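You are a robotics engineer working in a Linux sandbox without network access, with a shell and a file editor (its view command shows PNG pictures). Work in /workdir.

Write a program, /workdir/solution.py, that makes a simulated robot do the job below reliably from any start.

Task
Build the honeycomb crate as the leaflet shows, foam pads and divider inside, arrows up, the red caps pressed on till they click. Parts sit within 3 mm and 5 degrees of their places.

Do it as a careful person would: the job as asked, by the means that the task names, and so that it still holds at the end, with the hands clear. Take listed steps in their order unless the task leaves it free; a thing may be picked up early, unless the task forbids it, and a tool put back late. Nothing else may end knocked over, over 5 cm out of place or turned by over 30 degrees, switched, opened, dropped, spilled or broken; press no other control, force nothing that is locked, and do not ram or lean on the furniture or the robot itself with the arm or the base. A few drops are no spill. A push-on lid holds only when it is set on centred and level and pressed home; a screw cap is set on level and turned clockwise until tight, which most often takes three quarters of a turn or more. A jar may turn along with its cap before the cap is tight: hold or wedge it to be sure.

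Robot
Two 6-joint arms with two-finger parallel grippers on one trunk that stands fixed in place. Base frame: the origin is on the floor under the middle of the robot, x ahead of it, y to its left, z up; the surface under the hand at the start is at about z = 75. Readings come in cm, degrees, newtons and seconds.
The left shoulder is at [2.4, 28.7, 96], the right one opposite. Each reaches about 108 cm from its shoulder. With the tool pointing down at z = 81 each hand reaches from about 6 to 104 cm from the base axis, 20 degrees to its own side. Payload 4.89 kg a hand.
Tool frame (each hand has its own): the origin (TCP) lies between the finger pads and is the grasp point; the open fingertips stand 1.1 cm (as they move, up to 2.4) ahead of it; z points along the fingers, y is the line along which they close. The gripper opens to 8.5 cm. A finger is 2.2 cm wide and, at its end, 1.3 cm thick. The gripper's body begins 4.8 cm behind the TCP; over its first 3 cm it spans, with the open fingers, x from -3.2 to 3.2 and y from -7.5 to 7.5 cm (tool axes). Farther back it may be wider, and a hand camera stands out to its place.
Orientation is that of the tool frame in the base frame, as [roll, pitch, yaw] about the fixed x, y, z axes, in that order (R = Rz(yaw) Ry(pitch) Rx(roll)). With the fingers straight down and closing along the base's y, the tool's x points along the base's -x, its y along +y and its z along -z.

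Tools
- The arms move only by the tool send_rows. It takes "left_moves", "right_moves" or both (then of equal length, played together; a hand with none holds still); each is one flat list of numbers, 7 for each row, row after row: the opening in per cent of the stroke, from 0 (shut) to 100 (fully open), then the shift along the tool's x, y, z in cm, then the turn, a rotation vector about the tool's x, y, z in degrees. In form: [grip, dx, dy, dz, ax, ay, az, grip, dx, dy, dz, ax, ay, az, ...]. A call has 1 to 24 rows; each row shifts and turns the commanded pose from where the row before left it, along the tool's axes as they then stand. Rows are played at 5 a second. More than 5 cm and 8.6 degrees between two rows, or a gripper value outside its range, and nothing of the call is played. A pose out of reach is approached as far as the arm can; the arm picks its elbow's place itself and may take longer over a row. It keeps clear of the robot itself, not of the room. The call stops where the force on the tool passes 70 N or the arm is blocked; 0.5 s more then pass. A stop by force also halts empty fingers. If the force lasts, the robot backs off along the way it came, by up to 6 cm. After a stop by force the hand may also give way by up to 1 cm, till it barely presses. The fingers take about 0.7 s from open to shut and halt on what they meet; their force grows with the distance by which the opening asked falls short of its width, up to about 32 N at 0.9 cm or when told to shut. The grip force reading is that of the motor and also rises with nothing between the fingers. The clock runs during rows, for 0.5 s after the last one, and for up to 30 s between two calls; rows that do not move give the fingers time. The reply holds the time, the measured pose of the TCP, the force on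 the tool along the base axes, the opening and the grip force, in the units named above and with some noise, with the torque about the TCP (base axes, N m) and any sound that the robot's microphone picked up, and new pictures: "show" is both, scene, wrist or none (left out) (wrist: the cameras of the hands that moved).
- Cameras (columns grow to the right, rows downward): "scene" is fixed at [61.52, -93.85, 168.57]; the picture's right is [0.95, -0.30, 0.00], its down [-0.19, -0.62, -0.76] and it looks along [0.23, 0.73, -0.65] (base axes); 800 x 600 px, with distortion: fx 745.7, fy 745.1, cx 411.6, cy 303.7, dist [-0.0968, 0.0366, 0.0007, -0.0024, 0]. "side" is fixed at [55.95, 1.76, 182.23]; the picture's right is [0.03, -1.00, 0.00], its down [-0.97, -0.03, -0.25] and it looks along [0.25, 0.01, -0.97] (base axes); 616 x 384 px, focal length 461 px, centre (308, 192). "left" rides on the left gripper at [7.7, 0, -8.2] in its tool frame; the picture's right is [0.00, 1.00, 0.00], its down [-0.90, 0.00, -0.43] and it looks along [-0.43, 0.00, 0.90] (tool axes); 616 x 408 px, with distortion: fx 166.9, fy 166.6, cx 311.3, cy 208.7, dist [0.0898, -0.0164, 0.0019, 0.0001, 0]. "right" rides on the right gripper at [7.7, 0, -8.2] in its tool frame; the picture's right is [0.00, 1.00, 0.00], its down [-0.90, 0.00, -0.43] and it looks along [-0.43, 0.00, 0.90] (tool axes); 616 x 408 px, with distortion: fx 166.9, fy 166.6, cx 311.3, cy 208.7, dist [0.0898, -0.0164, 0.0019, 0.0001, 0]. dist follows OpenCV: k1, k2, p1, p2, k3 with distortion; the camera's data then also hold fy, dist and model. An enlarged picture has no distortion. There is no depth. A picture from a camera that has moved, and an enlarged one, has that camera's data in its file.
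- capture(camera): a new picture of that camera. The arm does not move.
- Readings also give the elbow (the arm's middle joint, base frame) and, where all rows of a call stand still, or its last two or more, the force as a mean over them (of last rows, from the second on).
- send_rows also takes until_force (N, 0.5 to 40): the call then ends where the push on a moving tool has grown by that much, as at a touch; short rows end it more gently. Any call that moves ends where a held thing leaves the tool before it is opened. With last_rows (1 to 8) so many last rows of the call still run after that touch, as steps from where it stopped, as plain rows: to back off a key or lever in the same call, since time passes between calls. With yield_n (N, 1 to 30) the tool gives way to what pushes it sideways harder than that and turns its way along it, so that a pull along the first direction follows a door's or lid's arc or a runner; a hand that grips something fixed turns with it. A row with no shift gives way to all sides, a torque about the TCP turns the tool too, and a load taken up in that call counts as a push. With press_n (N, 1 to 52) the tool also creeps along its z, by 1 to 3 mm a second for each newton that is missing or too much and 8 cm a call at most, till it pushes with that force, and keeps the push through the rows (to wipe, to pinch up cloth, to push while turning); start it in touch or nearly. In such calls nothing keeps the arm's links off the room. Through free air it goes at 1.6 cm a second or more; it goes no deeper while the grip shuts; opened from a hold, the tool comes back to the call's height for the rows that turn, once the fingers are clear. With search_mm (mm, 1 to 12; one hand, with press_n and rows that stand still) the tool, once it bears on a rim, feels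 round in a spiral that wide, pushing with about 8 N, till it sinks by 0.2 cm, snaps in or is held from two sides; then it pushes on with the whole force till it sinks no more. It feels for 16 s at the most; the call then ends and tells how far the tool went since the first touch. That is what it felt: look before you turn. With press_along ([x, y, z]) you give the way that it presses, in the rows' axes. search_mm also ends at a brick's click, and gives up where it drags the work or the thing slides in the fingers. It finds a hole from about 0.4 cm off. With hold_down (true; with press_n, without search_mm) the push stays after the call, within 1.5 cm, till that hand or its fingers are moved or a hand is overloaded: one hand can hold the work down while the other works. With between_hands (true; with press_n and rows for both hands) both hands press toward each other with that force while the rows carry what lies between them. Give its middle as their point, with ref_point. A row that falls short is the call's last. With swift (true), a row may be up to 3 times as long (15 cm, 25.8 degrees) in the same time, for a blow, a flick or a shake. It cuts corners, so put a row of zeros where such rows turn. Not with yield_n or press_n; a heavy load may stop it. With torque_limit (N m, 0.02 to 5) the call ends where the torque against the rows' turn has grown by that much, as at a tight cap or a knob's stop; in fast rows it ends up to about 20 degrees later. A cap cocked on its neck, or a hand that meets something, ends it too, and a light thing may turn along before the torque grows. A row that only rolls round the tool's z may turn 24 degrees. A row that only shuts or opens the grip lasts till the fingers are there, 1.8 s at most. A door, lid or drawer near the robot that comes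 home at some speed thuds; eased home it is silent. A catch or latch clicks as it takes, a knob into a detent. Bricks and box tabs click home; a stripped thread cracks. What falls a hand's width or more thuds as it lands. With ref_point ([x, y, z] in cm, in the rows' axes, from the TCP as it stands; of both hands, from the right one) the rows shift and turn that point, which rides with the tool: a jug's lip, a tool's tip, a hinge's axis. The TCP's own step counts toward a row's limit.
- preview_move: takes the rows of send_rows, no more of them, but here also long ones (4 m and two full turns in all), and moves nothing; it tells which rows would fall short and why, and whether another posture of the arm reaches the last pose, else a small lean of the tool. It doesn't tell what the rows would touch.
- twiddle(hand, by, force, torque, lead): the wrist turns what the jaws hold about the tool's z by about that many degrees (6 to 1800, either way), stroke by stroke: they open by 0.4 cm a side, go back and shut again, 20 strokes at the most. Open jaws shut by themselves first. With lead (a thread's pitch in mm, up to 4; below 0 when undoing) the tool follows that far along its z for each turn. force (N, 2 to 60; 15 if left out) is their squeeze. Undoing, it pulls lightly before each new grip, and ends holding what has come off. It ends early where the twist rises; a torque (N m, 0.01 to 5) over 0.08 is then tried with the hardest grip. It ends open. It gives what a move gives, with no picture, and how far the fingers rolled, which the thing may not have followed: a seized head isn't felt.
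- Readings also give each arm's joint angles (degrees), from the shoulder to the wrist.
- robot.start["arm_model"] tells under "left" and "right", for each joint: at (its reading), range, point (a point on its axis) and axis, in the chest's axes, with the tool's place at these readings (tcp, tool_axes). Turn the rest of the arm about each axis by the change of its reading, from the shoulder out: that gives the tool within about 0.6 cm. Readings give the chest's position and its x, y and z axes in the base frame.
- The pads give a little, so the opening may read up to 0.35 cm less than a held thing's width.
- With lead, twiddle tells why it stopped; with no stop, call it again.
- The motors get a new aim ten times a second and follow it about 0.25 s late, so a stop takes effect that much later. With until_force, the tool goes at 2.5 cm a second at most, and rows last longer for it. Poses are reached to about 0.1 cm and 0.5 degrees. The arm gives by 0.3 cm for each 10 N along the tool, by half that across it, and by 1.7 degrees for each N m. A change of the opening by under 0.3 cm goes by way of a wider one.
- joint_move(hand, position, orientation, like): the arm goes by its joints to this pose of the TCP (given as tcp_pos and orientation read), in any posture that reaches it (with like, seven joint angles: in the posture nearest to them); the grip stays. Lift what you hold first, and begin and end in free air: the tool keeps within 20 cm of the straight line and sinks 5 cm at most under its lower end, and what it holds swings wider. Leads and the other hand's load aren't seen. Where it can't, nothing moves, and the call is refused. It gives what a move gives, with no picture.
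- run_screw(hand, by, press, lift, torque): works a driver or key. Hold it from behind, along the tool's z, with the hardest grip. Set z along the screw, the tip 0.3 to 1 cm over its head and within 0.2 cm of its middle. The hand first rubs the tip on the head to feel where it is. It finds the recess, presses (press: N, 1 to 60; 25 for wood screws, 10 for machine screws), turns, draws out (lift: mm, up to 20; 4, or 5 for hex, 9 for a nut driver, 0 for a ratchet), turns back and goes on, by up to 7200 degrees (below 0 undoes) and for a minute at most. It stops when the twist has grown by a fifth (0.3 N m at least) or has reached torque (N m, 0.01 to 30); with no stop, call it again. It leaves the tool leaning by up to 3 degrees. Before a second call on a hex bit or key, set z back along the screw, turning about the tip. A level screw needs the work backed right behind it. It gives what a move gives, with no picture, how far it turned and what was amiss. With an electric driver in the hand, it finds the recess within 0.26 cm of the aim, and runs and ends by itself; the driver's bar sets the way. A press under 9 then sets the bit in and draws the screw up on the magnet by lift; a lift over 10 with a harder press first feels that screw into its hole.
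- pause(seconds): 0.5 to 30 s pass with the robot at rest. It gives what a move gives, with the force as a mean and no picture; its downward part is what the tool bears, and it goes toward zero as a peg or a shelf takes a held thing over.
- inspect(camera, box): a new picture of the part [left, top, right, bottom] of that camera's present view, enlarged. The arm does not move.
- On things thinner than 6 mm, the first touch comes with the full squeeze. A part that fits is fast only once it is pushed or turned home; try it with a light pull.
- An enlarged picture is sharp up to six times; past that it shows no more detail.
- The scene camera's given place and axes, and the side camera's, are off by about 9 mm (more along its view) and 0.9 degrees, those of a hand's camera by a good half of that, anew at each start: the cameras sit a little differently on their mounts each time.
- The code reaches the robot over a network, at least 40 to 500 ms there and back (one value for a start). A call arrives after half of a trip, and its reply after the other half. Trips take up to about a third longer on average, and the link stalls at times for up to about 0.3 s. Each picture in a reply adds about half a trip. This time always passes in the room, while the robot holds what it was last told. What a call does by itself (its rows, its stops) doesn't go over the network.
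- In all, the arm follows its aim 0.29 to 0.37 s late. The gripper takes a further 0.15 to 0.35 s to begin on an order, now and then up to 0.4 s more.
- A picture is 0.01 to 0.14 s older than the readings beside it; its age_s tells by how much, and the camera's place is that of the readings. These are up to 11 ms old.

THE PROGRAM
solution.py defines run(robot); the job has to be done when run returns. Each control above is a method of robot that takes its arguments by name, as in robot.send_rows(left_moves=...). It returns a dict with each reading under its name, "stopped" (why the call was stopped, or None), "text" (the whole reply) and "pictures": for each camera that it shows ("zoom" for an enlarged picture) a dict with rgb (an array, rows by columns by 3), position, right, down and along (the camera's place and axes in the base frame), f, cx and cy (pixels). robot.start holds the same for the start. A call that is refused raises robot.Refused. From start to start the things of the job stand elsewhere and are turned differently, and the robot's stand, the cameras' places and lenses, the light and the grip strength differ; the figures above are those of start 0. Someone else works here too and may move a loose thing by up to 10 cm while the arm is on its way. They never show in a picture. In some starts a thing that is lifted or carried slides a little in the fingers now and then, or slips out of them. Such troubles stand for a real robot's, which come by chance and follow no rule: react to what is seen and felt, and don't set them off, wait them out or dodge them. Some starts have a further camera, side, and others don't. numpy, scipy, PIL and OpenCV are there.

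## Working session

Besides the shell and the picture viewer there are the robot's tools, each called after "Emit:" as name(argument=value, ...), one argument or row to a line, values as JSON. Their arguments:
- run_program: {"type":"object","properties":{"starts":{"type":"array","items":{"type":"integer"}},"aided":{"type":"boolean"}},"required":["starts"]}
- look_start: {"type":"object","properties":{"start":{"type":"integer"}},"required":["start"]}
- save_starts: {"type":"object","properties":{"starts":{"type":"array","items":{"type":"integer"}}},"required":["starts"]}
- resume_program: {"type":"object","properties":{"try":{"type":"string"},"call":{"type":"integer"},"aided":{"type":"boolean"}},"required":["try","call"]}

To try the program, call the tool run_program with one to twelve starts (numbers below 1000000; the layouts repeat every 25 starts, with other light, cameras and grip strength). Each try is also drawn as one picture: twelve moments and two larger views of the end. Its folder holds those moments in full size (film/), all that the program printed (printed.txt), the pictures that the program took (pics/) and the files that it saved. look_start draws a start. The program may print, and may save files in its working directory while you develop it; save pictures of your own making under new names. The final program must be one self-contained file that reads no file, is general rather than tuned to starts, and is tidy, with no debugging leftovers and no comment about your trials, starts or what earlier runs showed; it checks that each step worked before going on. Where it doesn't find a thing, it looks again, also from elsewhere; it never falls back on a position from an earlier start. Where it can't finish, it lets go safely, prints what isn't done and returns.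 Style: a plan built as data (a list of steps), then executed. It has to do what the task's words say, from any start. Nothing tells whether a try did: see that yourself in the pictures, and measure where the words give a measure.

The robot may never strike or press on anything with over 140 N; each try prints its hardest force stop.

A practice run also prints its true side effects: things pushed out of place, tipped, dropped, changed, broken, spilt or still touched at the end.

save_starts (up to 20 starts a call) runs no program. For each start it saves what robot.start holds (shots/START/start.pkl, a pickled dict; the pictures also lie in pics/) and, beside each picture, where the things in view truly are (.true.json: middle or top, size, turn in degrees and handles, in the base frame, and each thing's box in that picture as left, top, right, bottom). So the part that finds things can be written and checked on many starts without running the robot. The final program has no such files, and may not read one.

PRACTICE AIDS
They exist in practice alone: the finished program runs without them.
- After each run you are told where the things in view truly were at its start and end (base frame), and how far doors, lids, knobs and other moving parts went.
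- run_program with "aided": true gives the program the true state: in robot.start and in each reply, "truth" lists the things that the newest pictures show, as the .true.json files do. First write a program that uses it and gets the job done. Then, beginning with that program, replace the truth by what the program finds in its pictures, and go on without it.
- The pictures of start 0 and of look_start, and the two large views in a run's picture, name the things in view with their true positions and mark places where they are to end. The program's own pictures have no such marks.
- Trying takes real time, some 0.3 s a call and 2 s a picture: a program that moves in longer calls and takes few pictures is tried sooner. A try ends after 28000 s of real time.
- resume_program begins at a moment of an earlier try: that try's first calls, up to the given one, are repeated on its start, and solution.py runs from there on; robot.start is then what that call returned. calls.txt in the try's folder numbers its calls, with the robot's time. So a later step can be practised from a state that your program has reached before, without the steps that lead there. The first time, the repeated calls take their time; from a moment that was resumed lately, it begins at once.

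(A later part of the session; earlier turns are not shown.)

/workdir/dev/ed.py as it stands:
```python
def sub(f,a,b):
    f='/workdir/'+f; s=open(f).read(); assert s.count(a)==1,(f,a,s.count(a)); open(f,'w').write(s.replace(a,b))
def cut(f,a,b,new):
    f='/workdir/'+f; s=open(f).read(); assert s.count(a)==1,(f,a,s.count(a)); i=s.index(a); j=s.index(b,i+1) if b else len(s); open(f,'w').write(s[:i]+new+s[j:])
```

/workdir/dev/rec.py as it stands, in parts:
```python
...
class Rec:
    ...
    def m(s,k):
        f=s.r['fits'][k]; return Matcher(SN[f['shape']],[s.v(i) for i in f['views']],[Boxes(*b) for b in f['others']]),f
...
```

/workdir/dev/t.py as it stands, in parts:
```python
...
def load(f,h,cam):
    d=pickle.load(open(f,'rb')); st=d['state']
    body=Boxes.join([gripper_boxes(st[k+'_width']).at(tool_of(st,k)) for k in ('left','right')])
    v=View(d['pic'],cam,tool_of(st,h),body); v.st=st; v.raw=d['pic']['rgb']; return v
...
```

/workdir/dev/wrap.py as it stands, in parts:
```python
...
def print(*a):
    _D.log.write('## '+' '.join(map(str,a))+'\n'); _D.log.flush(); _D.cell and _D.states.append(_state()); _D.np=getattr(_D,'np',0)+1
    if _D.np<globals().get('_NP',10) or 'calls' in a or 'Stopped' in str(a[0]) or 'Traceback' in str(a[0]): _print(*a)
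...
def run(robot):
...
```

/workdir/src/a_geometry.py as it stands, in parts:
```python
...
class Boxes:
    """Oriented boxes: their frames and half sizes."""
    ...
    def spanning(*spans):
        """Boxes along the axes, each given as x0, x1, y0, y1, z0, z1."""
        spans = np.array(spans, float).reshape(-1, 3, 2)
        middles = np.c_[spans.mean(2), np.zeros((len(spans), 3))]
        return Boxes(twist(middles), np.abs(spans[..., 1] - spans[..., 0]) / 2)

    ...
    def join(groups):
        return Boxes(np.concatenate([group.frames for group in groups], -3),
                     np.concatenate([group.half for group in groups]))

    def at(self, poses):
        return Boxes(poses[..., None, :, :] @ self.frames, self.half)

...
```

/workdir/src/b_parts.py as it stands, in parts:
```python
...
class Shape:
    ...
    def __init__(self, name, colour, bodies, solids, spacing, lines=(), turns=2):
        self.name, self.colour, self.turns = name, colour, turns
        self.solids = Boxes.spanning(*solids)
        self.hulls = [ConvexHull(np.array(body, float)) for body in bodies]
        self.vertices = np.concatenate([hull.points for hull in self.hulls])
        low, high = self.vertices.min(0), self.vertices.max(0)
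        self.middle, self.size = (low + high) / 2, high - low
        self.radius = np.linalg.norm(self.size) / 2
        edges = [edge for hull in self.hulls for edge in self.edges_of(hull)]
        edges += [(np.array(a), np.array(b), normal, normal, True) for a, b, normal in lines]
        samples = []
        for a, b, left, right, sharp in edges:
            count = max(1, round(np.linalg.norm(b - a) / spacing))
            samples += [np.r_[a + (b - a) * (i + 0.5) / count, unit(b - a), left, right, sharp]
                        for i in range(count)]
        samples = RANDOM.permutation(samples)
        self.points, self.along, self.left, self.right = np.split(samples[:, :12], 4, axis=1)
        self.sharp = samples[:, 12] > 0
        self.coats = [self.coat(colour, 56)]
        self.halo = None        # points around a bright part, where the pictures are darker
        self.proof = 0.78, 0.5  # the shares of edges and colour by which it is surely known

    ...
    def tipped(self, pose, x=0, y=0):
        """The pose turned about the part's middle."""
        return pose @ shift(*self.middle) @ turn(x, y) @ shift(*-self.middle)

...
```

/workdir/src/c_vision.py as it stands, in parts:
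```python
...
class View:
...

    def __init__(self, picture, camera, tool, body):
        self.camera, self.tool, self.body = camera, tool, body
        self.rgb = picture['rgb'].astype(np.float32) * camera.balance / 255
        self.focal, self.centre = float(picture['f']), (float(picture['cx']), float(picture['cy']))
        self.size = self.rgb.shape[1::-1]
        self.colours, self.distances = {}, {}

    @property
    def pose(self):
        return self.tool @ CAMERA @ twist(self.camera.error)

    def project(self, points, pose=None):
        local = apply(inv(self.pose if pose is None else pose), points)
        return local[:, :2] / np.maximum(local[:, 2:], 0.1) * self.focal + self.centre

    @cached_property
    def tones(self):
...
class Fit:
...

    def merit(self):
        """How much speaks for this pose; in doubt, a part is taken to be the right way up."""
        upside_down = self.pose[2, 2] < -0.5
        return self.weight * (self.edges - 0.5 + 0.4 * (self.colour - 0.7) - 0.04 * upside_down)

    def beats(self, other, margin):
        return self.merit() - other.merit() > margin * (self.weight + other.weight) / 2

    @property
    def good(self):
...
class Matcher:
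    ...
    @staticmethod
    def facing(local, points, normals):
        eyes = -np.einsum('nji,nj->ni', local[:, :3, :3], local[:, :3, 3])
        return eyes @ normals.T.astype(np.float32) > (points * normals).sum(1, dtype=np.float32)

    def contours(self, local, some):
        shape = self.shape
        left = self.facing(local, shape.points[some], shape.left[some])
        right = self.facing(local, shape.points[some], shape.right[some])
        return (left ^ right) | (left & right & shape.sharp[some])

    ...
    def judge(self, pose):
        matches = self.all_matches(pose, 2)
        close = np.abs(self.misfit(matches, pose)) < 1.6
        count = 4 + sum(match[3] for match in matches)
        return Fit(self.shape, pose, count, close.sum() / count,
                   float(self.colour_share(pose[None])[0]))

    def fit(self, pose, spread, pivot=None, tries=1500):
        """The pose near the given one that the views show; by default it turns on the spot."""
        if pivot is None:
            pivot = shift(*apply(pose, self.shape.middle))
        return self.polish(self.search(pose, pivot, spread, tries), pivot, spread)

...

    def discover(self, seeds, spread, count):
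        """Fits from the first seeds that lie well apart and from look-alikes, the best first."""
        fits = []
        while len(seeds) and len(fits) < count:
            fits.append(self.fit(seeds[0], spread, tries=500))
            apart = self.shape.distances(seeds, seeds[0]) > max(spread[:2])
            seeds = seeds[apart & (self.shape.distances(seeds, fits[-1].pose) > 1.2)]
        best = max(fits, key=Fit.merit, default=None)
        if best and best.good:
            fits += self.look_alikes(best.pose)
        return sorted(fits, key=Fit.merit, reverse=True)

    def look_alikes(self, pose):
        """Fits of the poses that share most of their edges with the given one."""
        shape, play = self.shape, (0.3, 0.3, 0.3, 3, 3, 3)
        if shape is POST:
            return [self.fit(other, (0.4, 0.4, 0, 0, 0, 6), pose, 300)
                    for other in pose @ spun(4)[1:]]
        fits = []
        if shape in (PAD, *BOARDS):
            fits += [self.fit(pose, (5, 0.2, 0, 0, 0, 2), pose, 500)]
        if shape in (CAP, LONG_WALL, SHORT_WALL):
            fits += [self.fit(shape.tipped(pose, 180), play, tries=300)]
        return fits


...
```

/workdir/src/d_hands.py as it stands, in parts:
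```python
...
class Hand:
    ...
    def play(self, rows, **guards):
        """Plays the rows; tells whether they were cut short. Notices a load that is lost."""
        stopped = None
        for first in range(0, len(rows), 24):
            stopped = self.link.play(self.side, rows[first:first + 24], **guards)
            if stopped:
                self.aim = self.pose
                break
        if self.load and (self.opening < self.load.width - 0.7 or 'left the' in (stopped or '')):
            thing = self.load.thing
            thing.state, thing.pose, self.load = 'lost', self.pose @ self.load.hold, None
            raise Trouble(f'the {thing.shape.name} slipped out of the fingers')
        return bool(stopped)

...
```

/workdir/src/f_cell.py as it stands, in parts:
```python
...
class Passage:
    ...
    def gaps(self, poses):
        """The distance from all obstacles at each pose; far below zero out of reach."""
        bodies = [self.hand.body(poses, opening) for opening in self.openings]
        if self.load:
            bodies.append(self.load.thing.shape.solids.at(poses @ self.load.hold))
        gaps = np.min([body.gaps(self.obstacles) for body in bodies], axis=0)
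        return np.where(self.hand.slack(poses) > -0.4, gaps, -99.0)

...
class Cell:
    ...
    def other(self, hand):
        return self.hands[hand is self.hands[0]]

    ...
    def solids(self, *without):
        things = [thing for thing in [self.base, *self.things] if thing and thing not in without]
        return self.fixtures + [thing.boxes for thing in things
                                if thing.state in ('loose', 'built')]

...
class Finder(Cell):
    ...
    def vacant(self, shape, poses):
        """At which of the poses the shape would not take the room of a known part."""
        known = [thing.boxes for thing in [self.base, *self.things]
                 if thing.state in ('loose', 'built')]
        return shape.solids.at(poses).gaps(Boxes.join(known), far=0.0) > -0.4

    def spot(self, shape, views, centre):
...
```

```bash
cd /workdir && for r in 021_start3 021_start1 022_start3 022_start1; do echo $r $(stat -c %y runs/$r/solution.py | cut -c12-19) $(ls -t runs/$r/v*.png | tail -1 | xargs stat -c %y | cut -c12-19) $(ls -t runs/$r/v*.png | head -1 | xargs stat -c %y | cut -c12-19)  $(stat -c %y runs/$r/film.png | cut -c12-19); done; nproc; awk '/^==/{name=$0} /^[0-9]+ t=/{split($2,a,"="); if(name!=last){print $1,a[2],name; last=name}}' runs/022_start3/log.txt
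```

```text
021_start3 13:03:35 13:03:46 13:28:26 00:00:00
021_start1 13:03:34 13:03:46 13:11:19 00:00:00
022_start3 13:38:31 13:38:42 14:02:17 00:00:00
022_start1 13:38:32 13:38:42 16:04:32 00:00:00
2
1 2.7 == 0 find the base
33 84.3 == 1 find the parts
110 392.2 == 2 lay a foam pad
134 434.2 == 3 lay a foam pad
153 471.3 == 4 bring the caps within reach
232 595.3 == 5 set a corner post
257 643.6 == 6 set a corner post
282 692.5 == 7 set a corner post
302 729.0 == 8 set a corner post
324 767.9 == 9 stand the divider
345 799.6 == 10 look over the crate
353 839.4 == 11 slide in a long wall
381 890.0 == 12 slide in a long wall
432 1035.5 == 13 look over the crate
440 1075.2 == 14 slide in a short wall
476 1139.3 == 15 slide in a short wall
535 1317.2 == 16 look over the crate
542 1356.5 == 17 put on the lid
563 1403.6 == 18 press on a cap
587 1444.5 == 19 press on a cap
606 1481.2 == 20 press on a cap
629 1523.9 == 21 press on a cap
651 1558.8 == 22 look over the crate
```

```bash
cd /workdir && python3 - <<'EOF'
exec(open('/workdir/dev/ed.py').read())
cut('src/c_vision.py',"    @property\n    def weight","    @property\n    def good",'''    def merit(self):
        """How much speaks for this pose; in doubt, a part is taken to be the right way up."""
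        upside_down = self.pose[2, 2] < -0.5
        return self.count * (self.edges - 0.55 + 0.3 * (self.colour - 0.7) - 0.03 * upside_down)

    def beats(self, other, margin):
        return self.merit() - other.merit() > margin * (self.count + other.count) / 2

''')
sub('src/c_vision.py',"""    def facing(local, points, normals):
        eyes = -np.einsum('nji,nj->ni', local[:, :3, :3], local[:, :3, 3])
        return eyes @ normals.T.astype(np.float32) > (points * normals).sum(1, dtype=np.float32)
""","""    def facing(local, points, normals, margin=0.0):
        eyes = -np.einsum('nji,nj->ni', local[:, :3, :3], local[:, :3, 3])
        return eyes @ normals.T.astype(np.float32) > np.float32((points * normals).sum(1) + margin)
""")
sub('src/c_vision.py',"""        left = self.facing(local, shape.points[some], shape.left[some])
        right = self.facing(local, shape.points[some], shape.right[some])
""","""        margin = 0.2 * np.linalg.norm(local[0, :3, 3]) * shape.drawn[some]
        left = self.facing(local, shape.points[some], shape.left[some], margin)
        right = self.facing(local, shape.points[some], shape.right[some], margin)
""")
sub('src/b_parts.py',"        self.sharp = samples[:, 12] > 0\n","        self.sharp, self.drawn = samples[:, 12] > 0, (self.left == self.right).all(1)\n")
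sub('src/b_parts.py',"        self.solids = Boxes.spanning(*solids)\n","        self.solids, self.core = Boxes.spanning(*solids), Boxes.spanning(solids[0])\n")
sub('src/c_vision.py',"""        shape, play = self.shape, (0.3, 0.3, 0.3, 3, 3, 3)
""","""        shape = self.shape
""")
sub('src/c_vision.py',"fits += [self.fit(shape.tipped(pose, 180), play, tries=300)]","fits += [self.judge(shape.tipped(pose, 180))]")
sub('src/f_cell.py',"""        known = [thing.boxes for thing in [self.base, *self.things]
                 if thing.state in ('loose', 'built')]
        return shape.solids.at(poses).gaps(Boxes.join(known), far=0.0) > -0.4
""","""        known = [thing.shape.core.at(thing.pose) for thing in [self.base, *self.things]
                 if thing.state in ('loose', 'built')]
        return shape.core.at(poses).gaps(Boxes.join(known), far=0.0) > -0.4
""")
sub('src/d_hands.py',"self.opening < self.load.width - 0.7 or","self.opening < 0.6 * self.load.width or")
EOF
cat > /tmp/a.py <<'EOF'
exec(open('/workdir/dev/rec.py').read())
import cProfile,pstats,collections
R=Rec('022_start3'); T=collections.Counter(); N=collections.Counter()
def go():
    for k in range(61,len(R.r['fits']),1):
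        f=R.r['fits'][k]
        if f['kind']!='fit' or k>190: continue
        t=time.process_time(); m,f=R.m(k); t1=time.process_time(); m.fit(f['pose'],f['spread'],f['pivot'],f['tries']); key=(f['shape'],f['tries'],len(f['views'])); T[key]+=time.process_time()-t1; N[key]+=1; T['init']+=t1-t; N['init']+=1
cProfile.run('go()','/tmp/prof')
for k in T: print(k,N[k],round(T[k],1))
pstats.Stats('/tmp/prof').sort_stats('tottime').print_stats(16)
EOF
time python3 /tmp/a.py | cut -c1-140 | grep -v "^$"
```

```text
('pad', 500, 1) 4 0.6
init 129 9.0
('pad', 1500, 1) 2 0.2
('base', 300, 2) 7 3.1
('pad', 1500, 2) 6 1.7
('pad', 5000, 2) 2 0.7
('pad', 500, 2) 2 0.9
('cap', 500, 1) 4 0.9
('cap', 1500, 1) 4 0.3
('cap', 300, 1) 4 0.3
('cap', 1500, 2) 12 2.9
('cap', 5000, 2) 4 0.9
('cap', 500, 2) 4 1.5
('post', 500, 1) 4 0.9
('post', 1500, 1) 4 0.4
('post', 300, 1) 12 1.0
('post', 1500, 2) 12 3.3
('post', 5000, 2) 4 1.3
('post', 500, 2) 4 1.9
('divider', 500, 1) 2 0.2
('divider', 1500, 1) 1 0.1
('divider', 1500, 2) 3 0.5
('divider', 5000, 2) 1 0.2
('divider', 500, 2) 1 0.3
('base', 300, 3) 1 0.6
('pad', 500, 3) 2 0.7
('pad', 1500, 3) 4 1.3
('post', 500, 3) 4 1.1
('post', 1500, 3) 8 2.3
('divider', 500, 3) 1 0.1
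('divider', 1500, 3) 2 0.4
('long wall', 500, 1) 2 0.3
('long wall', 1500, 1) 1 0.1
('long wall', 300, 1) 1 0.1
Mon Dec 21 16:39:52 2026    /tmp/prof
         4129926 function calls (4127582 primitive calls) in 20.603 seconds
   Ordered by: internal time
   List reduced from 351 to 16 due to restriction <16>
   ncalls  tottime  percall  cumtime  percall filename:lineno(function)
      235    3.385    0.014    3.981    0.017 sol:151(first_hits)
     2690    2.042    0.001    5.471    0.002 sol:442(edge_distances)
   129433    1.389    0.000    1.389    0.000 {method 'reduce' of 'numpy.ufunc' objects}
     1433    1.200    0.001   10.117    0.007 sol:572(edge_share)
     7435    1.125    0.000    2.263    0.000 sol:532(sight)
    14490    1.070    0.000    1.070    0.000 {method 'take' of 'numpy.ndarray' objects}
      616    0.886    0.001    0.886    0.001 {distanceTransform}
    46344    0.554    0.000    0.945    0.000 sol:29(twist)
   123572    0.421    0.000    0.424    0.000 {built-in method numpy.array}
    10505    0.393    0.000    0.586    0.000 sol:542(facing)
    10125    0.363    0.000    0.448    0.000 sol:527(turned)
       59    0.333    0.006    0.333    0.006 {imread}
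       59    0.294    0.005    0.395    0.007 sol:421(slopes)
      932    0.289    0.000    0.656    0.001 sol:472(nearest_edges)
real	0m21.539s
user	0m40.301s
sys	0m1.263s
```

```bash
cd /workdir && python3 -c "import threadpoolctl" 2>&1 | tail -1; env | grep -i "thread\|omp"; time OPENBLAS_NUM_THREADS=1 python3 /tmp/a.py | grep "function calls"; sed -n 35,143p runs/022_start3/log.txt | grep -c "discover"; sed -n 35,143p runs/022_start3/log.txt | grep "fit" | sed -E 's/ +/ /g; s/discover //; s/tilt.*//' | cut -c1-125 | awk 'NR%2==1' | head -40
```

```text
ModuleNotFoundError: No module named 'threadpoolctl'
         4129926 function calls (4127582 primitive calls) in 20.031 seconds
47
 fit15 lid v[14, 15, 16, 17] [72.31 37.4 74.97 0. 0. 90.29] e=0.96 c=0.98 err [0.01 0. 0.02] 
 fit17 pad v[14, 15, 16, 17] [ 87.25 35.27 74.97 0. 0. 102.18] e=0.94 c=0.99 err [ 0.05 -0.03 -0.06] 
 fit19 pad v[14, 15, 16, 17] [97.16 36.58 74.97 0. 0. 86.33] e=0.77 c=0.99 err [ 0.06 -0.02 -0.06] 
 fit21 long wall v[14, 15, 16, 17] [ 76.36 18. 75.77 0. 0. -179.74] e=0.51 c=0.63 err [ 0.06 42.5 -0.06] 
 fit23 cap v[18, 19, 20, 21] [95.24 7.33 74.97 0. 0. 0. ] e=0.97 c=0.84 err [ 0.04 0.03 -0.03] 
 fit25 cap v[18, 19, 20, 21] [90.16 8.51 74.97 0. 0. 0. ] e=0.96 c=0.83 err [ 0.06 0.01 -0.03] 
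 fit27 cap v[18, 19, 20, 21] [92.29 -1.12 74.97 0. 0. 0. ] e=0.96 c=0.81 err [-0.01 -0.02 -0.03] 
 fit29 cap v[18, 19, 20, 21] [90.38 15.58 74.97 0. 0. 0. ] e=0.93 c=0.82 err [-0.02 -0.02 -0.03] 
 fit31 divider v[18, 19, 20, 21] [74.28 17.98 75.77 0. 0. 0.9 ] e=0.43 c=0.83 err [ 1.28 42.48 0.02] 
 fit33 post v[22, 23, 24, 25] [ 90.01 -30.51 75.77 0. 0. -179.55] e=0.79 c=0.75 err [-0.04 -0.06 0.02] 
 fit35 post v[22, 23, 24, 25] [ 89.97 -30.51 75.77 0. 0. -87.79] e=0.78 c=0.72 err [ 1.04 -0.03 0.02] 
 fit37 post v[22, 23, 24, 25] [ 90.05 -15.52 75.77 0. 0. -79.78] e=0.74 c=0.86 err [0.19 0.03 0.02] 
 fit39 long wall v[22, 23, 24, 25] [ 79.51 -24.49 75.77 0. 0. 90.11] e=0.87 c=0.91 err [-0.09 0.01 -0.06] 
 fit41 long wall v[22, 23, 24, 25] [ 76.33 -24.46 75.77 0. 0. 89.59] e=0.84 c=0.92 err [ 0.03 0.04 -0.06] 
 fit43 divider v[22, 23, 24, 25] [ 73.15 -24.48 75.77 0. 0. 89.94] e=0.82 c=0.65 err [0.15 0.02 0.02] 
 fit45 post v[26, 27, 28, 29] [ 89.99 -20.53 75.77 0. 0. 0.37] e=0.80 c=0.85 err [0.03 0.03 0.02] 
 fit47 post v[26, 27, 28, 29] [ 89.98 -20.49 75.77 0. 0. -88.5 ] e=0.71 c=0.76 err [ 0.04 -1.02 0.02] 
 fit49 long wall v[26, 27, 28, 29] [ 76.32 -24.51 75.77 0. 0. 89.98] e=0.91 c=0.91 err [ 0.02 -0.01 -0.06] 
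 fit51 divider v[26, 27, 28, 29] [ 73.72 -24.53 75.77 0. 0. 85.87] e=0.66 c=0.69 err [ 0.72 -0.03 0.02] 
 fit53 divider v[34, 35, 36, 37] [ 76.56 21.55 75.77 0. 0. -179.72] e=0.42 c=0.78 err [ 3.56 46.05 0.02] 
 fit55 divider v[38, 39, 40, 41] [ 73.15 -24.52 75.77 0. 0. 90.02] e=0.88 c=0.53 err [ 0.15 -0.02 0.02] 
 fit57 short wall v[38, 39, 40, 41] [ 69.73 -24.48 75.77 0. 0. 90.65] e=0.91 c=0.95 err [ 0.03 0.02 -0.06] 
 fit59 short wall v[38, 39, 40, 41] [ 78.78 -21.5 75.77 0. 0. 89.64] e=0.70 c=0.91 err [ 9.08 3. -0.06] 
 fit61 short wall v[42, 43, 44, 45] [ 66.48 -24.43 75.77 0. 0. 90.42] e=0.83 c=0.89 err [ 0.08 0.07 -0.06] 
 fit63 fit pad v[46] [ 87.17 35.34 74.97 0. 0. 102.3 ] e=0.96 c=0.94 err [-0.03 0.04 -0.06] 
real	0m20.972s
user	0m19.814s
sys	0m1.256s
```

Emit:
run_program(
  starts=[8,12],
  aided=true,
)

```text
start 8: the program ran to its end; ended at 93 s after 42 calls; force stops 0; side effects: none; picture: runs/023_start8/film.png
truly, at the start (base frame, cm): corner post middle [90.5, -16.0, 82.1], turned -90.0 degrees; corner post middle [90.5, -20.0, 82.1], turned 0.0 degrees; corner post middle [89.5, -25.0, 82.1], turned 90.0 degrees; corner post middle [89.5, -31.0, 82.1], turned 180.0 degrees; short wall middle [66.4, -24.5, 80.8], turned -90.0 degrees; short wall middle [69.7, -24.5, 80.8], turned -90.0 degrees; white divider middle [73.0, -24.5, 80.0], turned -90.0 degrees; long wall middle [76.3, -24.5, 80.8], turned -90.0 degrees; long wall middle [79.6, -24.5, 80.8], turned -90.0 degrees; foam pad middle [88.8, 30.4, 76.0], turned -92.0 degrees; foam pad middle [99.1, 31.7, 76.0], turned -74.0 degrees; crate lid middle [72.7, 36.7, 77.2], turned -83.0 degrees; corner cap middle [89.7, 12.7, 75.9], turned 6.0 degrees; corner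 cap middle [94.6, 10.5, 75.9], turned -14.0 degrees; corner cap middle [92.4, 1.3, 75.9], turned -16.0 degrees; corner cap middle [89.6, -5.9, 75.9], turned 0.0 degrees
truly, at the end (base frame, cm): corner post middle [90.5, -16.0, 82.1], turned -90.0 degrees; corner post middle [90.5, -20.0, 82.1], turned 0.0 degrees; corner post middle [89.5, -25.0, 82.1], turned 90.0 degrees; corner post middle [89.5, -31.0, 82.1], turned 180.0 degrees; short wall middle [66.4, -24.5, 80.8], turned -90.0 degrees; short wall middle [69.7, -24.5, 80.8], turned -90.0 degrees; white divider middle [73.0, -24.5, 80.0], turned -90.0 degrees; long wall middle [76.3, -24.5, 80.8], turned -90.0 degrees; long wall middle [79.6, -24.5, 80.8], turned -90.0 degrees; foam pad middle [88.8, 30.4, 76.0], turned -92.0 degrees; foam pad middle [99.1, 31.7, 76.0], turned -74.0 degrees; crate lid middle [72.7, 36.7, 77.2], turned -83.0 degrees; corner cap middle [89.7, 12.7, 75.9], turned 6.0 degrees; corner cap middle [94.6, 10.5, 75.9], turned -14.0 degrees; corner cap middle [92.4, 1.3, 75.9], turned -16.0 degrees; corner cap middle [89.6, -5.9, 75.9], turned 0.0 degrees
last):
  File "solution.py", line 2141, in run
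    try: globals().get('_script',_run)(_Robot(robot))
         ~~~~~~~~~~~~~~~~~~~~~~~~~~~~~^^^^^^^^^^^^^^^
  File "solution.py", line 2042, in run
    action(builder, *arguments)
    ~~~~~~^^^^^^^^^^^^^^^^^^^^^
  File "solution.py", line 2131, in go
    _D.step=k; _D.states.append(_state()); _D.log.write(f'== {k} {title}\n'); return action(*a)
                                                                                     ~~~~~~^^^^
  File "solution.py", line 1347, in find_parts
    for fit in itertools.islice(self.spot(shape, views, point), missing(shape)):
               ~~~~~~~~~~~~~~~~^^^^^^^^^^^^^^^^^^^^^^^^^^^^^^^^^^^^^^^^^^^^^^^^
  File "solution.py", line 1310, in spot
    seeds = Matcher(shape, views, self.solids()).shortlist(seeds, step / 2, 4000)
  File "solution.py", line 682, in shortlist
    return seeds[np.argsort(-self.rate(seeds, tolerance, slice(120)))[:count]]
                             ~~~~~~~~~^^^^^^^^^^^^^^^^^^^^^^^^^^^^^^
  File "solution.py", line 600, in rate
    return np.concatenate([self.edge_share(batch, tolerance, some)
                           ~~~~~~~~~~~~~~~^^^^^^^^^^^^^^^^^^^^^^^^
  File "solution.py", line 588, in edge_share
    contour = self.contours(local, some)
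  File "solution.py", line 560, in contours
    margin = 0.2 * np.linalg.norm(local[0, :3, 3]) * shape.drawn[some]
                                  ~~~~~^^^^^^^^^^
IndexError: index 0 is out of bounds for axis 0 with size 0

calls 42 pictures 18 cpu 7 clock 92.2 wall 51 threads 2

start 12: the program ran to its end; ended at 82 s after 42 calls; force stops 0; side effects: none; picture: runs/023_start12/film.png
truly, at the start (base frame, cm): corner post middle [90.5, -16.0, 82.1], turned -90.0 degrees; corner post middle [90.5, -20.0, 82.1], turned 0.0 degrees; corner post middle [89.5, -25.0, 82.1], turned 90.0 degrees; corner post middle [89.5, -31.0, 82.1], turned 180.0 degrees; short wall middle [66.4, -24.5, 80.8], turned -90.0 degrees; short wall middle [69.7, -24.5, 80.8], turned -90.0 degrees; white divider middle [73.0, -24.5, 80.0], turned -90.0 degrees; long wall middle [76.3, -24.5, 80.8], turned -90.0 degrees; long wall middle [79.6, -24.5, 80.8], turned -90.0 degrees; foam pad middle [89.9, 28.5, 76.0], turned -89.0 degrees; foam pad middle [102.8, 30.4, 76.0], turned -62.0 degrees; crate lid middle [73.5, 37.3, 77.2], turned -80.0 degrees; corner cap middle [91.4, 17.0, 75.9], turned 10.0 degrees; corner cap middle [89.8, 5.7, 75.9], turned -7.0 degrees; corner cap middle [89.9, 0.3, 75.9], turned -5.0 degrees; corner cap middle [90.7, -8.6, 75.9], turned -3.0 degrees
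truly, at the end (base frame, cm): corner post middle [90.5, -16.0, 82.1], turned -90.0 degrees; corner post middle [90.5, -20.0, 82.1], turned 0.0 degrees; corner post middle [89.5, -25.0, 82.1], turned 90.0 degrees; corner post middle [89.5, -31.0, 82.1], turned 180.0 degrees; short wall middle [66.4, -24.5, 80.8], turned -90.0 degrees; short wall middle [69.7, -24.5, 80.8], turned -90.0 degrees; white divider middle [73.0, -24.5, 80.0], turned -90.0 degrees; long wall middle [76.3, -24.5, 80.8], turned -90.0 degrees; long wall middle [79.6, -24.5, 80.8], turned -90.0 degrees; foam pad middle [89.9, 28.5, 76.0], turned -89.0 degrees; foam pad middle [102.8, 30.4, 76.0], turned -62.0 degrees; crate lid middle [73.5, 37.3, 77.2], turned -80.0 degrees; corner cap middle [91.4, 17.0, 75.9], turned 10.0 degrees; corner cap middle [89.8, 5.7, 75.9], turned -7.0 degrees; corner cap middle [89.9, 0.3, 75.9], turned -5.0 degrees; corner cap middle [90.7, -8.6, 75.9], turned -3.0 degrees
last):
  File "solution.py", line 2141, in run
    try: globals().get('_script',_run)(_Robot(robot))
         ~~~~~~~~~~~~~~~~~~~~~~~~~~~~~^^^^^^^^^^^^^^^
  File "solution.py", line 2042, in run
    action(builder, *arguments)
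    ~~~~~~^^^^^^^^^^^^^^^^^^^^^
  File "solution.py", line 2131, in go
    _D.step=k; _D.states.append(_state()); _D.log.write(f'== {k} {title}\n'); return action(*a)
                                                                                     ~~~~~~^^^^
  File "solution.py", line 1347, in find_parts
    for fit in itertools.islice(self.spot(shape, views, point), missing(shape)):
               ~~~~~~~~~~~~~~~~^^^^^^^^^^^^^^^^^^^^^^^^^^^^^^^^^^^^^^^^^^^^^^^^
  File "solution.py", line 1310, in spot
    seeds = Matcher(shape, views, self.solids()).shortlist(seeds, step / 2, 4000)
  File "solution.py", line 682, in shortlist
    return seeds[np.argsort(-self.rate(seeds, tolerance, slice(120)))[:count]]
                             ~~~~~~~~~^^^^^^^^^^^^^^^^^^^^^^^^^^^^^^
  File "solution.py", line 600, in rate
    return np.concatenate([self.edge_share(batch, tolerance, some)
                           ~~~~~~~~~~~~~~~^^^^^^^^^^^^^^^^^^^^^^^^
  File "solution.py", line 588, in edge_share
    contour = self.contours(local, some)
  File "solution.py", line 560, in contours
    margin = 0.2 * np.linalg.norm(local[0, :3, 3]) * shape.drawn[some]
                                  ~~~~~^^^^^^^^^^
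IndexError: index 0 is out of bounds for axis 0 with size 0

calls 42 pictures 18 cpu 7 clock 81.7 wall 48 threads 2
```

```bash
cd /workdir; ls; ls src dev runs | head -100; wc -l src/*.py; nproc; free -g
```

```text
__pycache__
dev
pics
runs
shots
solution.py
src
start0
summ.py
dev:
build.sh
cams0.pkl
ed.py
fake.py
kin.py
lg.sh
lib0.py
lib1.py
meas1.py
mech1.py
mech2.py
mont.py
rec.py
res.py
t.py
vis0.py
wrap.py
x1.py

runs:
002_start1
004_start0
005_start0
006_start0
006_start3
007_start0
008_start0
009_start0
010_start0
011_start0
011_start1
011_start2
011_start3
011_start4
011_start5
012_start0
012_start8
013_start0
013_start8
014_start0
014_start8
015_start0
015_start8
016_start1
016_start3
017_start0
018_start3
019_start3
020_start3
021_start1
021_start3
022_start1
022_start3
023_start12
023_start8

src:
a_geometry.py
b_parts.py
c_vision.py
d_hands.py
e_grips.py
f_cell.py
g_choice.py
h_handler.py
i_builder.py
j_plan.py
  169 src/a_geometry.py
  217 src/b_parts.py
  361 src/c_vision.py
  192 src/d_hands.py
   96 src/e_grips.py
  395 src/f_cell.py
  115 src/g_choice.py
  221 src/h_handler.py
  235 src/i_builder.py
   47 src/j_plan.py
 2048 total
2
               total        used        free      shared  buff/cache   available
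Mem:               3           0           3           0           0           3
Swap:              0           0           0
```

```bash
cd /workdir; cat src/a_geometry.py src/b_parts.py
```

```text
"""Builds the honeycomb crate: pads, posts, divider, walls, lid and caps, in the leaflet's order.

The parts are found by fitting their drawn shapes to the pictures of the hand cameras, which are
first calibrated on the crate's base. Lengths are in cm, angles in degrees, forces in N.
"""
import itertools
import math
import os
from dataclasses import dataclass, field
from functools import cached_property

os.environ.setdefault('OPENBLAS_NUM_THREADS', '1')

import cv2
import numpy as np
from scipy.ndimage import gaussian_filter1d
from scipy.optimize import least_squares
from scipy.spatial import ConvexHull
from scipy.spatial.transform import Rotation

RANDOM = np.random.default_rng(0)
UP = np.array([0.0, 0.0, 1.0])
SIGNS = list(itertools.product((1, -1), repeat=2))


class Trouble(Exception):
    """Something did not go as planned: the message says what, and the weight how gravely."""

    def __init__(self, message, weight=1):
        super().__init__(message)
        self.weight = weight


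# ---------------------------------------------------------------- frames and boxes

def twist(steps):
    """Frames from rows of a shift and a rotation vector."""
    steps = np.asarray(steps, float)
    out = np.tile(np.eye(4), steps.shape[:-1] + (1, 1))
    out[..., :3, 3] = steps[..., :3]
    turns = Rotation.from_rotvec(steps[..., 3:].reshape(-1, 3), degrees=True)
    out[..., :3, :3] = turns.as_matrix().reshape(out[..., :3, :3].shape)
    return out


def shift(x=0.0, y=0.0, z=0.0):
    return twist([x, y, z, 0, 0, 0])


def turn(x=0.0, y=0.0, z=0.0):
    return twist([0, 0, 0, x, y, z])


def inv(frames):
    return np.linalg.inv(frames)


def apply(frame, points):
    return np.asarray(points, float) @ frame[:3, :3].T + frame[:3, 3]


def rotation_vector(frame):
    return Rotation.from_matrix(frame[:3, :3]).as_rotvec(degrees=True)


def difference(a, b):
    """How far, and by what angle, two frames differ."""
    return np.linalg.norm(a[:3, 3] - b[:3, 3]), np.linalg.norm(rotation_vector(inv(a) @ b))


def between(a, b, step, angle):
    """Evenly spaced frames after a, up to and including b."""
    length, swing = difference(a, b)
    count = max(1, math.ceil(max(length / step, swing / angle)))
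    share = np.arange(1, count + 1)[:, None] / count
    out = a @ twist(share * np.r_[0, 0, 0, rotation_vector(inv(a) @ b)])
    out[:, :3, 3] = a[:3, 3] + share * (b[:3, 3] - a[:3, 3])
    return out


def midway(a, b):
    out = a @ turn(*rotation_vector(inv(a) @ b) / 2)
    out[:3, 3] = (a[:3, 3] + b[:3, 3]) / 2
    return out


def lifted(heights):
    return twist(np.outer(heights, (0, 0, 1, 0, 0, 0)))


def spun(count):
    """So many even turns about z."""
    return twist(np.outer(np.arange(count) * 360 / count, (0, 0, 0, 0, 0, 1)))


def unit(vectors):
    return vectors / np.maximum(np.linalg.norm(vectors, axis=-1, keepdims=True), 1e-9)


def tilt_of(frame):
    return math.degrees(math.acos(np.clip(frame[2, 2], -1, 1)))


def heading(vector):
    return math.degrees(math.atan2(vector[1], vector[0]))


def leaning(azimuth, tilt):
    """The tool pointing down and leaning toward azimuth, with its camera on the low side."""
    return turn(z=azimuth) @ turn(y=180 - tilt)


@dataclass
class Boxes:
    """Oriented boxes: their frames and half sizes."""
    frames: np.ndarray
    half: np.ndarray

    @staticmethod
    def spanning(*spans):
        """Boxes along the axes, each given as x0, x1, y0, y1, z0, z1."""
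        spans = np.array(spans, float).reshape(-1, 3, 2)
        middles = np.c_[spans.mean(2), np.zeros((len(spans), 3))]
        return Boxes(twist(middles), np.abs(spans[..., 1] - spans[..., 0]) / 2)

    @staticmethod
    def join(groups):
        return Boxes(np.concatenate([group.frames for group in groups], -3),
                     np.concatenate([group.half for group in groups]))

    def at(self, poses):
        return Boxes(poses[..., None, :, :] @ self.frames, self.half)

    def corners(self):
        signs = np.array(list(itertools.product((1, -1), repeat=3)))
        local = self.half[:, None] * signs
        return (local @ self.frames[:, :3, :3].swapaxes(1, 2) + self.frames[:, None, :3, 3])

    def gaps(self, other, far=5.0):
        """For each pose of these boxes, a lower bound of their distance from the others."""
        frames = self.frames.reshape(-1, len(self.half), 4, 4)
        extent = np.einsum('pbij,bj->pbi', np.abs(frames[..., :3, :3]), self.half)
        other_extent = np.einsum('bij,bj->bi', np.abs(other.frames[:, :3, :3]), other.half)
        apart = np.abs(frames[:, :, None, :3, 3] - other.frames[:, :3, 3])
        pose, i, j = np.nonzero((apart - extent[:, :, None] - other_extent).max(-1) < far)
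        a, b = frames[pose, i], other.frames[j]
        axes_a, axes_b = a[:, :3, :3].swapaxes(1, 2), b[:, :3, :3].swapaxes(1, 2)
        crossed = np.cross(axes_a[:, :, None], axes_b[:, None]).reshape(-1, 9, 3)
        axes = np.concatenate([axes_a, axes_b, unit(crossed)], 1)
        gap = np.abs(axes @ (b[:, :3, 3:] - a[:, :3, 3:]))
        gap -= np.abs(axes @ a[:, :3, :3]) @ self.half[i][..., None]
        gap -= np.abs(axes @ b[:, :3, :3]) @ other.half[j][..., None]
        gap[np.linalg.norm(axes, axis=2) < 0.5] = -np.inf
        out = np.full(len(frames), far)
        np.minimum.at(out, pose, gap.max((1, 2), initial=-np.inf))
        return out

    def first_hits(self, eye, rays, grow=0.0):
        """In how many of its own lengths each ray from the eye meets a box."""
        nearest = np.full(len(rays), np.inf)
        for frame, half in zip(self.frames, self.half + grow):
            start = (eye - frame[:3, 3]) @ frame[:3, :3]
            along = frame[:3, :3].T @ rays.T + 1e-12
            one, two = (-half - start)[:, None] / along, (half - start)[:, None] / along
            enter, leave = np.minimum(one, two).max(0), np.maximum(one, two).min(0)
            nearest = np.where((0 < enter) & (enter < leave), np.minimum(nearest, enter), nearest)
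        return nearest


# ---------------------------------------------------------------- the kit

DECK_HEIGHT = 5.3           # top of the base above the bench
HOLDER_HEIGHT = 0.8         # the rack's and the post holder's floor above the bench
PEG_X, PEG_Y = 10.5, 7.2    # the pegs, from the middle of the base
PEG_HEIGHT = 2.4
RAIL_HEIGHT = 1.6
WALL_HEIGHT = 9.95
PIN_TOP = 12.7
LID_THICKNESS = 1.5
PAD_OFFSET = 3.7


def block(x0, x1, y0, y1, z0, z1):
    return list(itertools.product((x0, x1), (y0, y1), (z0, z1)))


def barrel(*rings, sides=24):
    """A round body from rings of radius and height."""
    angles = np.arange(sides) * 2 * math.pi / sides
    return [(r * math.cos(a), r * math.sin(a), z) for r, z in rings for a in angles]


def outline(corners, normal):
    """The lines of a figure that is drawn on a face."""
    return [(a, b, normal) for a, b in zip(corners, corners[1:] + corners[:1])]


def square(x, y, half, z):
    return [(x + i * half, y + j * half, z) for i, j in ((1, 1), (-1, 1), (-1, -1), (1, -1))]


class Shape:
    """A kind of part: points on its edges and faces to see it by, and boxes to keep clear of."""

    def __init__(self, name, colour, bodies, solids, spacing, lines=(), turns=2):
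        self.name, self.colour, self.turns = name, colour, turns
        self.solids, self.core = Boxes.spanning(*solids), Boxes.spanning(solids[0])
        self.hulls = [ConvexHull(np.array(body, float)) for body in bodies]
        self.vertices = np.concatenate([hull.points for hull in self.hulls])
        low, high = self.vertices.min(0), self.vertices.max(0)
        self.middle, self.size = (low + high) / 2, high - low
        self.radius = np.linalg.norm(self.size) / 2
        edges = [edge for hull in self.hulls for edge in self.edges_of(hull)]
        edges += [(np.array(a), np.array(b), normal, normal, True) for a, b, normal in lines]
        samples = []
        for a, b, left, right, sharp in edges:
            count = max(1, round(np.linalg.norm(b - a) / spacing))
            samples += [np.r_[a + (b - a) * (i + 0.5) / count, unit(b - a), left, right, sharp]
                        for i in range(count)]
        samples = RANDOM.permutation(samples)
        self.points, self.along, self.left, self.right = np.split(samples[:, :12], 4, axis=1)
        self.sharp, self.drawn = samples[:, 12] > 0, (self.left == self.right).all(1)
        self.coats = [self.coat(colour, 56)]
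        self.halo = None        # points around a bright part, where the pictures are darker
        self.proof = 0.78, 0.5  # the shares of edges and colour by which it is surely known

    @staticmethod
    def edges_of(hull):
        for face, neighbours in enumerate(hull.neighbors):
            for other in neighbours[neighbours > face]:
                left, right = hull.equations[[face, other], :3]
                if left @ right < 0.9999:
                    a, b = hull.points[np.intersect1d(*hull.simplices[[face, other]])]
                    yield a, b, left, right, left @ right < 0.4

    def coat(self, colour, count, weight=lambda at, normal: 1):
        """A colour, with points on the faces that have it, and their normals."""
        corners = np.concatenate([hull.points[hull.simplices] for hull in self.hulls])
        normals = np.concatenate([hull.equations[:, :3] for hull in self.hulls])
        sides = corners[:, 1:] - corners[:, :1]
        area = np.linalg.norm(np.cross(sides[:, 0], sides[:, 1]), axis=1)
        area *= weight(corners.mean(1), normals)
        faces = np.searchsorted(area.cumsum(), (np.arange(count) + 0.5) / count * area.sum())
        points = np.einsum('nk,nkj->nj', RANDOM.dirichlet((1, 1, 1), count), corners[faces])
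        return colour, points, normals[faces]

    def alike(self, pose):
        """The pose and those that look the same."""
        return pose @ spun(self.turns)

    def tipped(self, pose, x=0, y=0):
        """The pose turned about the part's middle."""
        return pose @ shift(*self.middle) @ turn(x, y) @ shift(*-self.middle)

    def upright(self, pose):
        return self.tipped(pose, 180) if pose[2, 2] < 0 else pose

    def sits(self, pose, goal):
        """Whether the part is as low and as level at the pose as at the goal."""
        height = apply(pose, self.middle)[2] - apply(goal, self.middle)[2]
        return abs(height) < 0.2 and tilt_of(inv(goal) @ pose) < 3.5

    def distances(self, poses, pose):
        """How far the part's corners are, at each of the poses, from where they are at one."""
        corners = np.c_[self.solids.corners()[0], np.ones(8)].T
        return np.min([np.linalg.norm((poses - same)[:, :3] @ corners, axis=1).max(1)
                       for same in self.alike(pose)], axis=0)

    def hides(self, eye, points):
        """Which of its own points the shape hides from an eye given in its own frame."""
        hidden = np.zeros(len(points), bool)
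        for hull in self.hulls:
            normals, offsets = hull.equations[:, :3], hull.equations[:, 3] + 0.02
            rate = (points - eye) @ normals.T + 1e-12
            cross = -(normals @ eye + offsets) / rate
            enter = np.where(rate < 0, cross, 0).max(1)
            hidden |= enter < np.where(rate > 0, cross, 1).min(1).clip(max=1)
        return hidden


def make_base():
    pegs = [(x * PEG_X - 0.54, x * PEG_X + 0.54, y * PEG_Y - 0.54, y * PEG_Y + 0.54, 0, 2.0)
            for x, y in SIGNS]
    rails = [(-7, 7, 0.57 * side, 0.86 * side, 0, RAIL_HEIGHT) for side in (1, -1)]
    bodies = [block(-12.5, 12.5, -9.2, 9.2, -0.02, 0)]
    bodies += [block(*rail[:5], 1.25) + block(-7, 7, 0.94 * rail[3], *rail[3:]) for rail in rails]
    bodies += [block(*peg) + square(x * PEG_X, y * PEG_Y, 0.32, PEG_HEIGHT)
               for peg, (x, y) in zip(pegs, SIGNS)]
    solids = [(-12.5, 12.5, -9.2, 9.2, -DECK_HEIGHT, 0), (-14, 14, -10.7, 10.7, -DECK_HEIGHT, -3)]
    solids += rails + [peg[:5] + (PEG_HEIGHT,) for peg in pegs]
    shape = Shape('base', 'card', bodies, solids, 0.6)
    shape.coats = [shape.coat('card', 32, lambda at, normal: (at[:, 2] < 0.1) * normal[:, 2] > 0)]
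    return shape


def make_post():
    """Its channels open toward +x and +y."""
    core = (-1, 1, -1, 1, 0, WALL_HEIGHT)
    bodies = [block(*core), barrel((0.5, WALL_HEIGHT), (0.5, 12.2), (0.28, PIN_TOP), sides=16)]
    for side in (1, -1):
        section = [(0.6, 0), (0.85, 0), (0.85, WALL_HEIGHT), (0.78, WALL_HEIGHT), (0.6, 9.35)]
        flange = [(out, side * across, z) for out in (1, 2.1) for across, z in section]
        bodies += [flange, [(y, x, z) for x, y, z in flange]]
    solids = [core, (-0.5, 0.5, -0.5, 0.5, WALL_HEIGHT, PIN_TOP),
              (1, 2.1, -0.85, 0.85, 0, WALL_HEIGHT), (-0.85, 0.85, 1, 2.1, 0, WALL_HEIGHT)]
    return Shape('post', 'blue', bodies, solids, 0.6, turns=1)


def arrows():
    """The lines of the sign that is printed on both faces of a wall."""
    half = [(0.28, 3.7), (0.28, 6.35), (0.88, 6.35)]
    arrow = [*half, (0, 8.15), *[(-x, z) for x, z in half[::-1]]]
    figures = [[(x + aside, z) for x, z in arrow] for aside in (1.1, -1.1)]
    figures += [[(2.08, 2.8), (2.08, 3.33), (-2.08, 3.33), (-2.08, 2.8)]]
    return [line for figure in figures for side in (1, -1)
            for line in outline([(x, 0.5 * side, z) for x, z in figure], (0, side, 0))]


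def make_board(name, colour, length, height, lines=()):
    span = (-length / 2, length / 2, -0.5, 0.5, 0, height)
    shape = Shape(name, 'card', [block(*span)], [span], 0.5, lines)
    shape.coats = [shape.coat(colour, 28, lambda at, normal: np.abs(normal[:, 1])),
                   shape.coat('card', 28, lambda at, normal: 1 - np.abs(normal[:, 1]))]
    shape.proof = 0.82, 0.5
    return shape


def make_lid():
    plate = (-12.5, 12.5, -9.2, 9.2, 0, LID_THICKNESS)
    handle = (-6, 6, -2, 2, LID_THICKNESS, 4.5)
    holes = [line for x, y in SIGNS
             for line in outline(square(x * PEG_X, y * PEG_Y, 0.62, LID_THICKNESS), UP)]
    return Shape('lid', 'card', [block(*plate), block(*handle)], [plate, handle], 0.6, holes)


def make_pad():
    plan = [(6.83, 2.4), (7.69, 2.12), (7.98, 1.25)]
    rings = [(0.1, 0.0), (0.0, 0.4), (0.0, 1.6), (0.09, 1.95)]
    body = [(i * (x - inset), j * (y - inset), z)
            for x, y in plan for inset, z in rings for i, j in SIGNS]
    shape = Shape('pad', 'pale', [body], [(-8, 8, -2.4, 2.4, 0, 2)], 0.4)
    shape.coats = [shape.coat('pale', 24, lambda at, normal: np.abs(normal[:, 2]))]
    shape.halo = np.array([(x, y, 1) for x in range(-7, 8, 2) for y in (3.8, -3.8)]
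                          + [(x, y, 1) for x in (9.4, -9.4) for y in (-1.5, 0, 1.5)])
    shape.sharp[:], shape.proof = False, (0.62, 0.85)
    return shape


def make_cap():
    body = barrel((1.39, 0), (1.39, 1.73), (1.2, 1.8))
    hole = outline(barrel((0.58, 0), sides=12), -UP)
    return Shape('cap', 'red', [body], [(-1.3, 1.3, -1.3, 1.3, 0, 1.8)], 0.25, hole, turns=24)


BASE, POST, LID, PAD, CAP = make_base(), make_post(), make_lid(), make_pad(), make_cap()
DIVIDER = make_board('divider', 'pale', 19.6, 8.5)
LONG_WALL = make_board('long wall', 'card', 18.9, WALL_HEIGHT, arrows())
SHORT_WALL = make_board('short wall', 'card', 12.3, WALL_HEIGHT, arrows())
BOARDS = (DIVIDER, LONG_WALL, SHORT_WALL)


# ---------------------------------------------------------------- the robot's body

CAMERA = shift(7.7, 0, -8.2) @ turn(y=-25.47) @ turn(z=90)


def fingertip(opening):
    """How far the fingertips stand ahead of the TCP."""
    return math.sqrt(5.7 ** 2 - (opening / 2 - 0.6) ** 2) - 3.3


def gripper_boxes(opening):
    face, tip = opening / 2, fingertip(opening)
    swing = math.degrees(math.asin((face - 0.6) / 5.7))
    finger = Boxes.join([
        Boxes.spanning((-1.1, 1.1, face, face + 0.72, tip - 3.75, tip),
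                       (-0.9, 0.9, face, face + 1.3, tip - 3.75, tip - 0.9),
                       (-1.4, 1.4, face, face + 3.1, tip - 5.0, tip - 3.35),
                       (-1.4, 1.4, 4.3, 7.5, -9, -3.4)),
        Boxes.spanning((-1.8, 1.8, -0.5, 0.6, 0, 6)).at(shift(0, 1.32, -7.2) @ turn(x=-swing))])
    body = Boxes.spanning((-2, 2, -3.4, 3.4, -5.9, -4.8), (-3.2, 3.2, -4.3, 4.3, -8, -5.9),
                          (-3.7, 3.7, -3.7, 3.7, -29, -8), (-5.6, 0, -2, 2, -12.3, -8.1))
    housing = Boxes.spanning((-2.3, 2.3, -1.3, 1.3, -3.2, -0.2)).at(CAMERA)
    return Boxes.join([finger, finger.at(turn(z=180)), body, housing])
```

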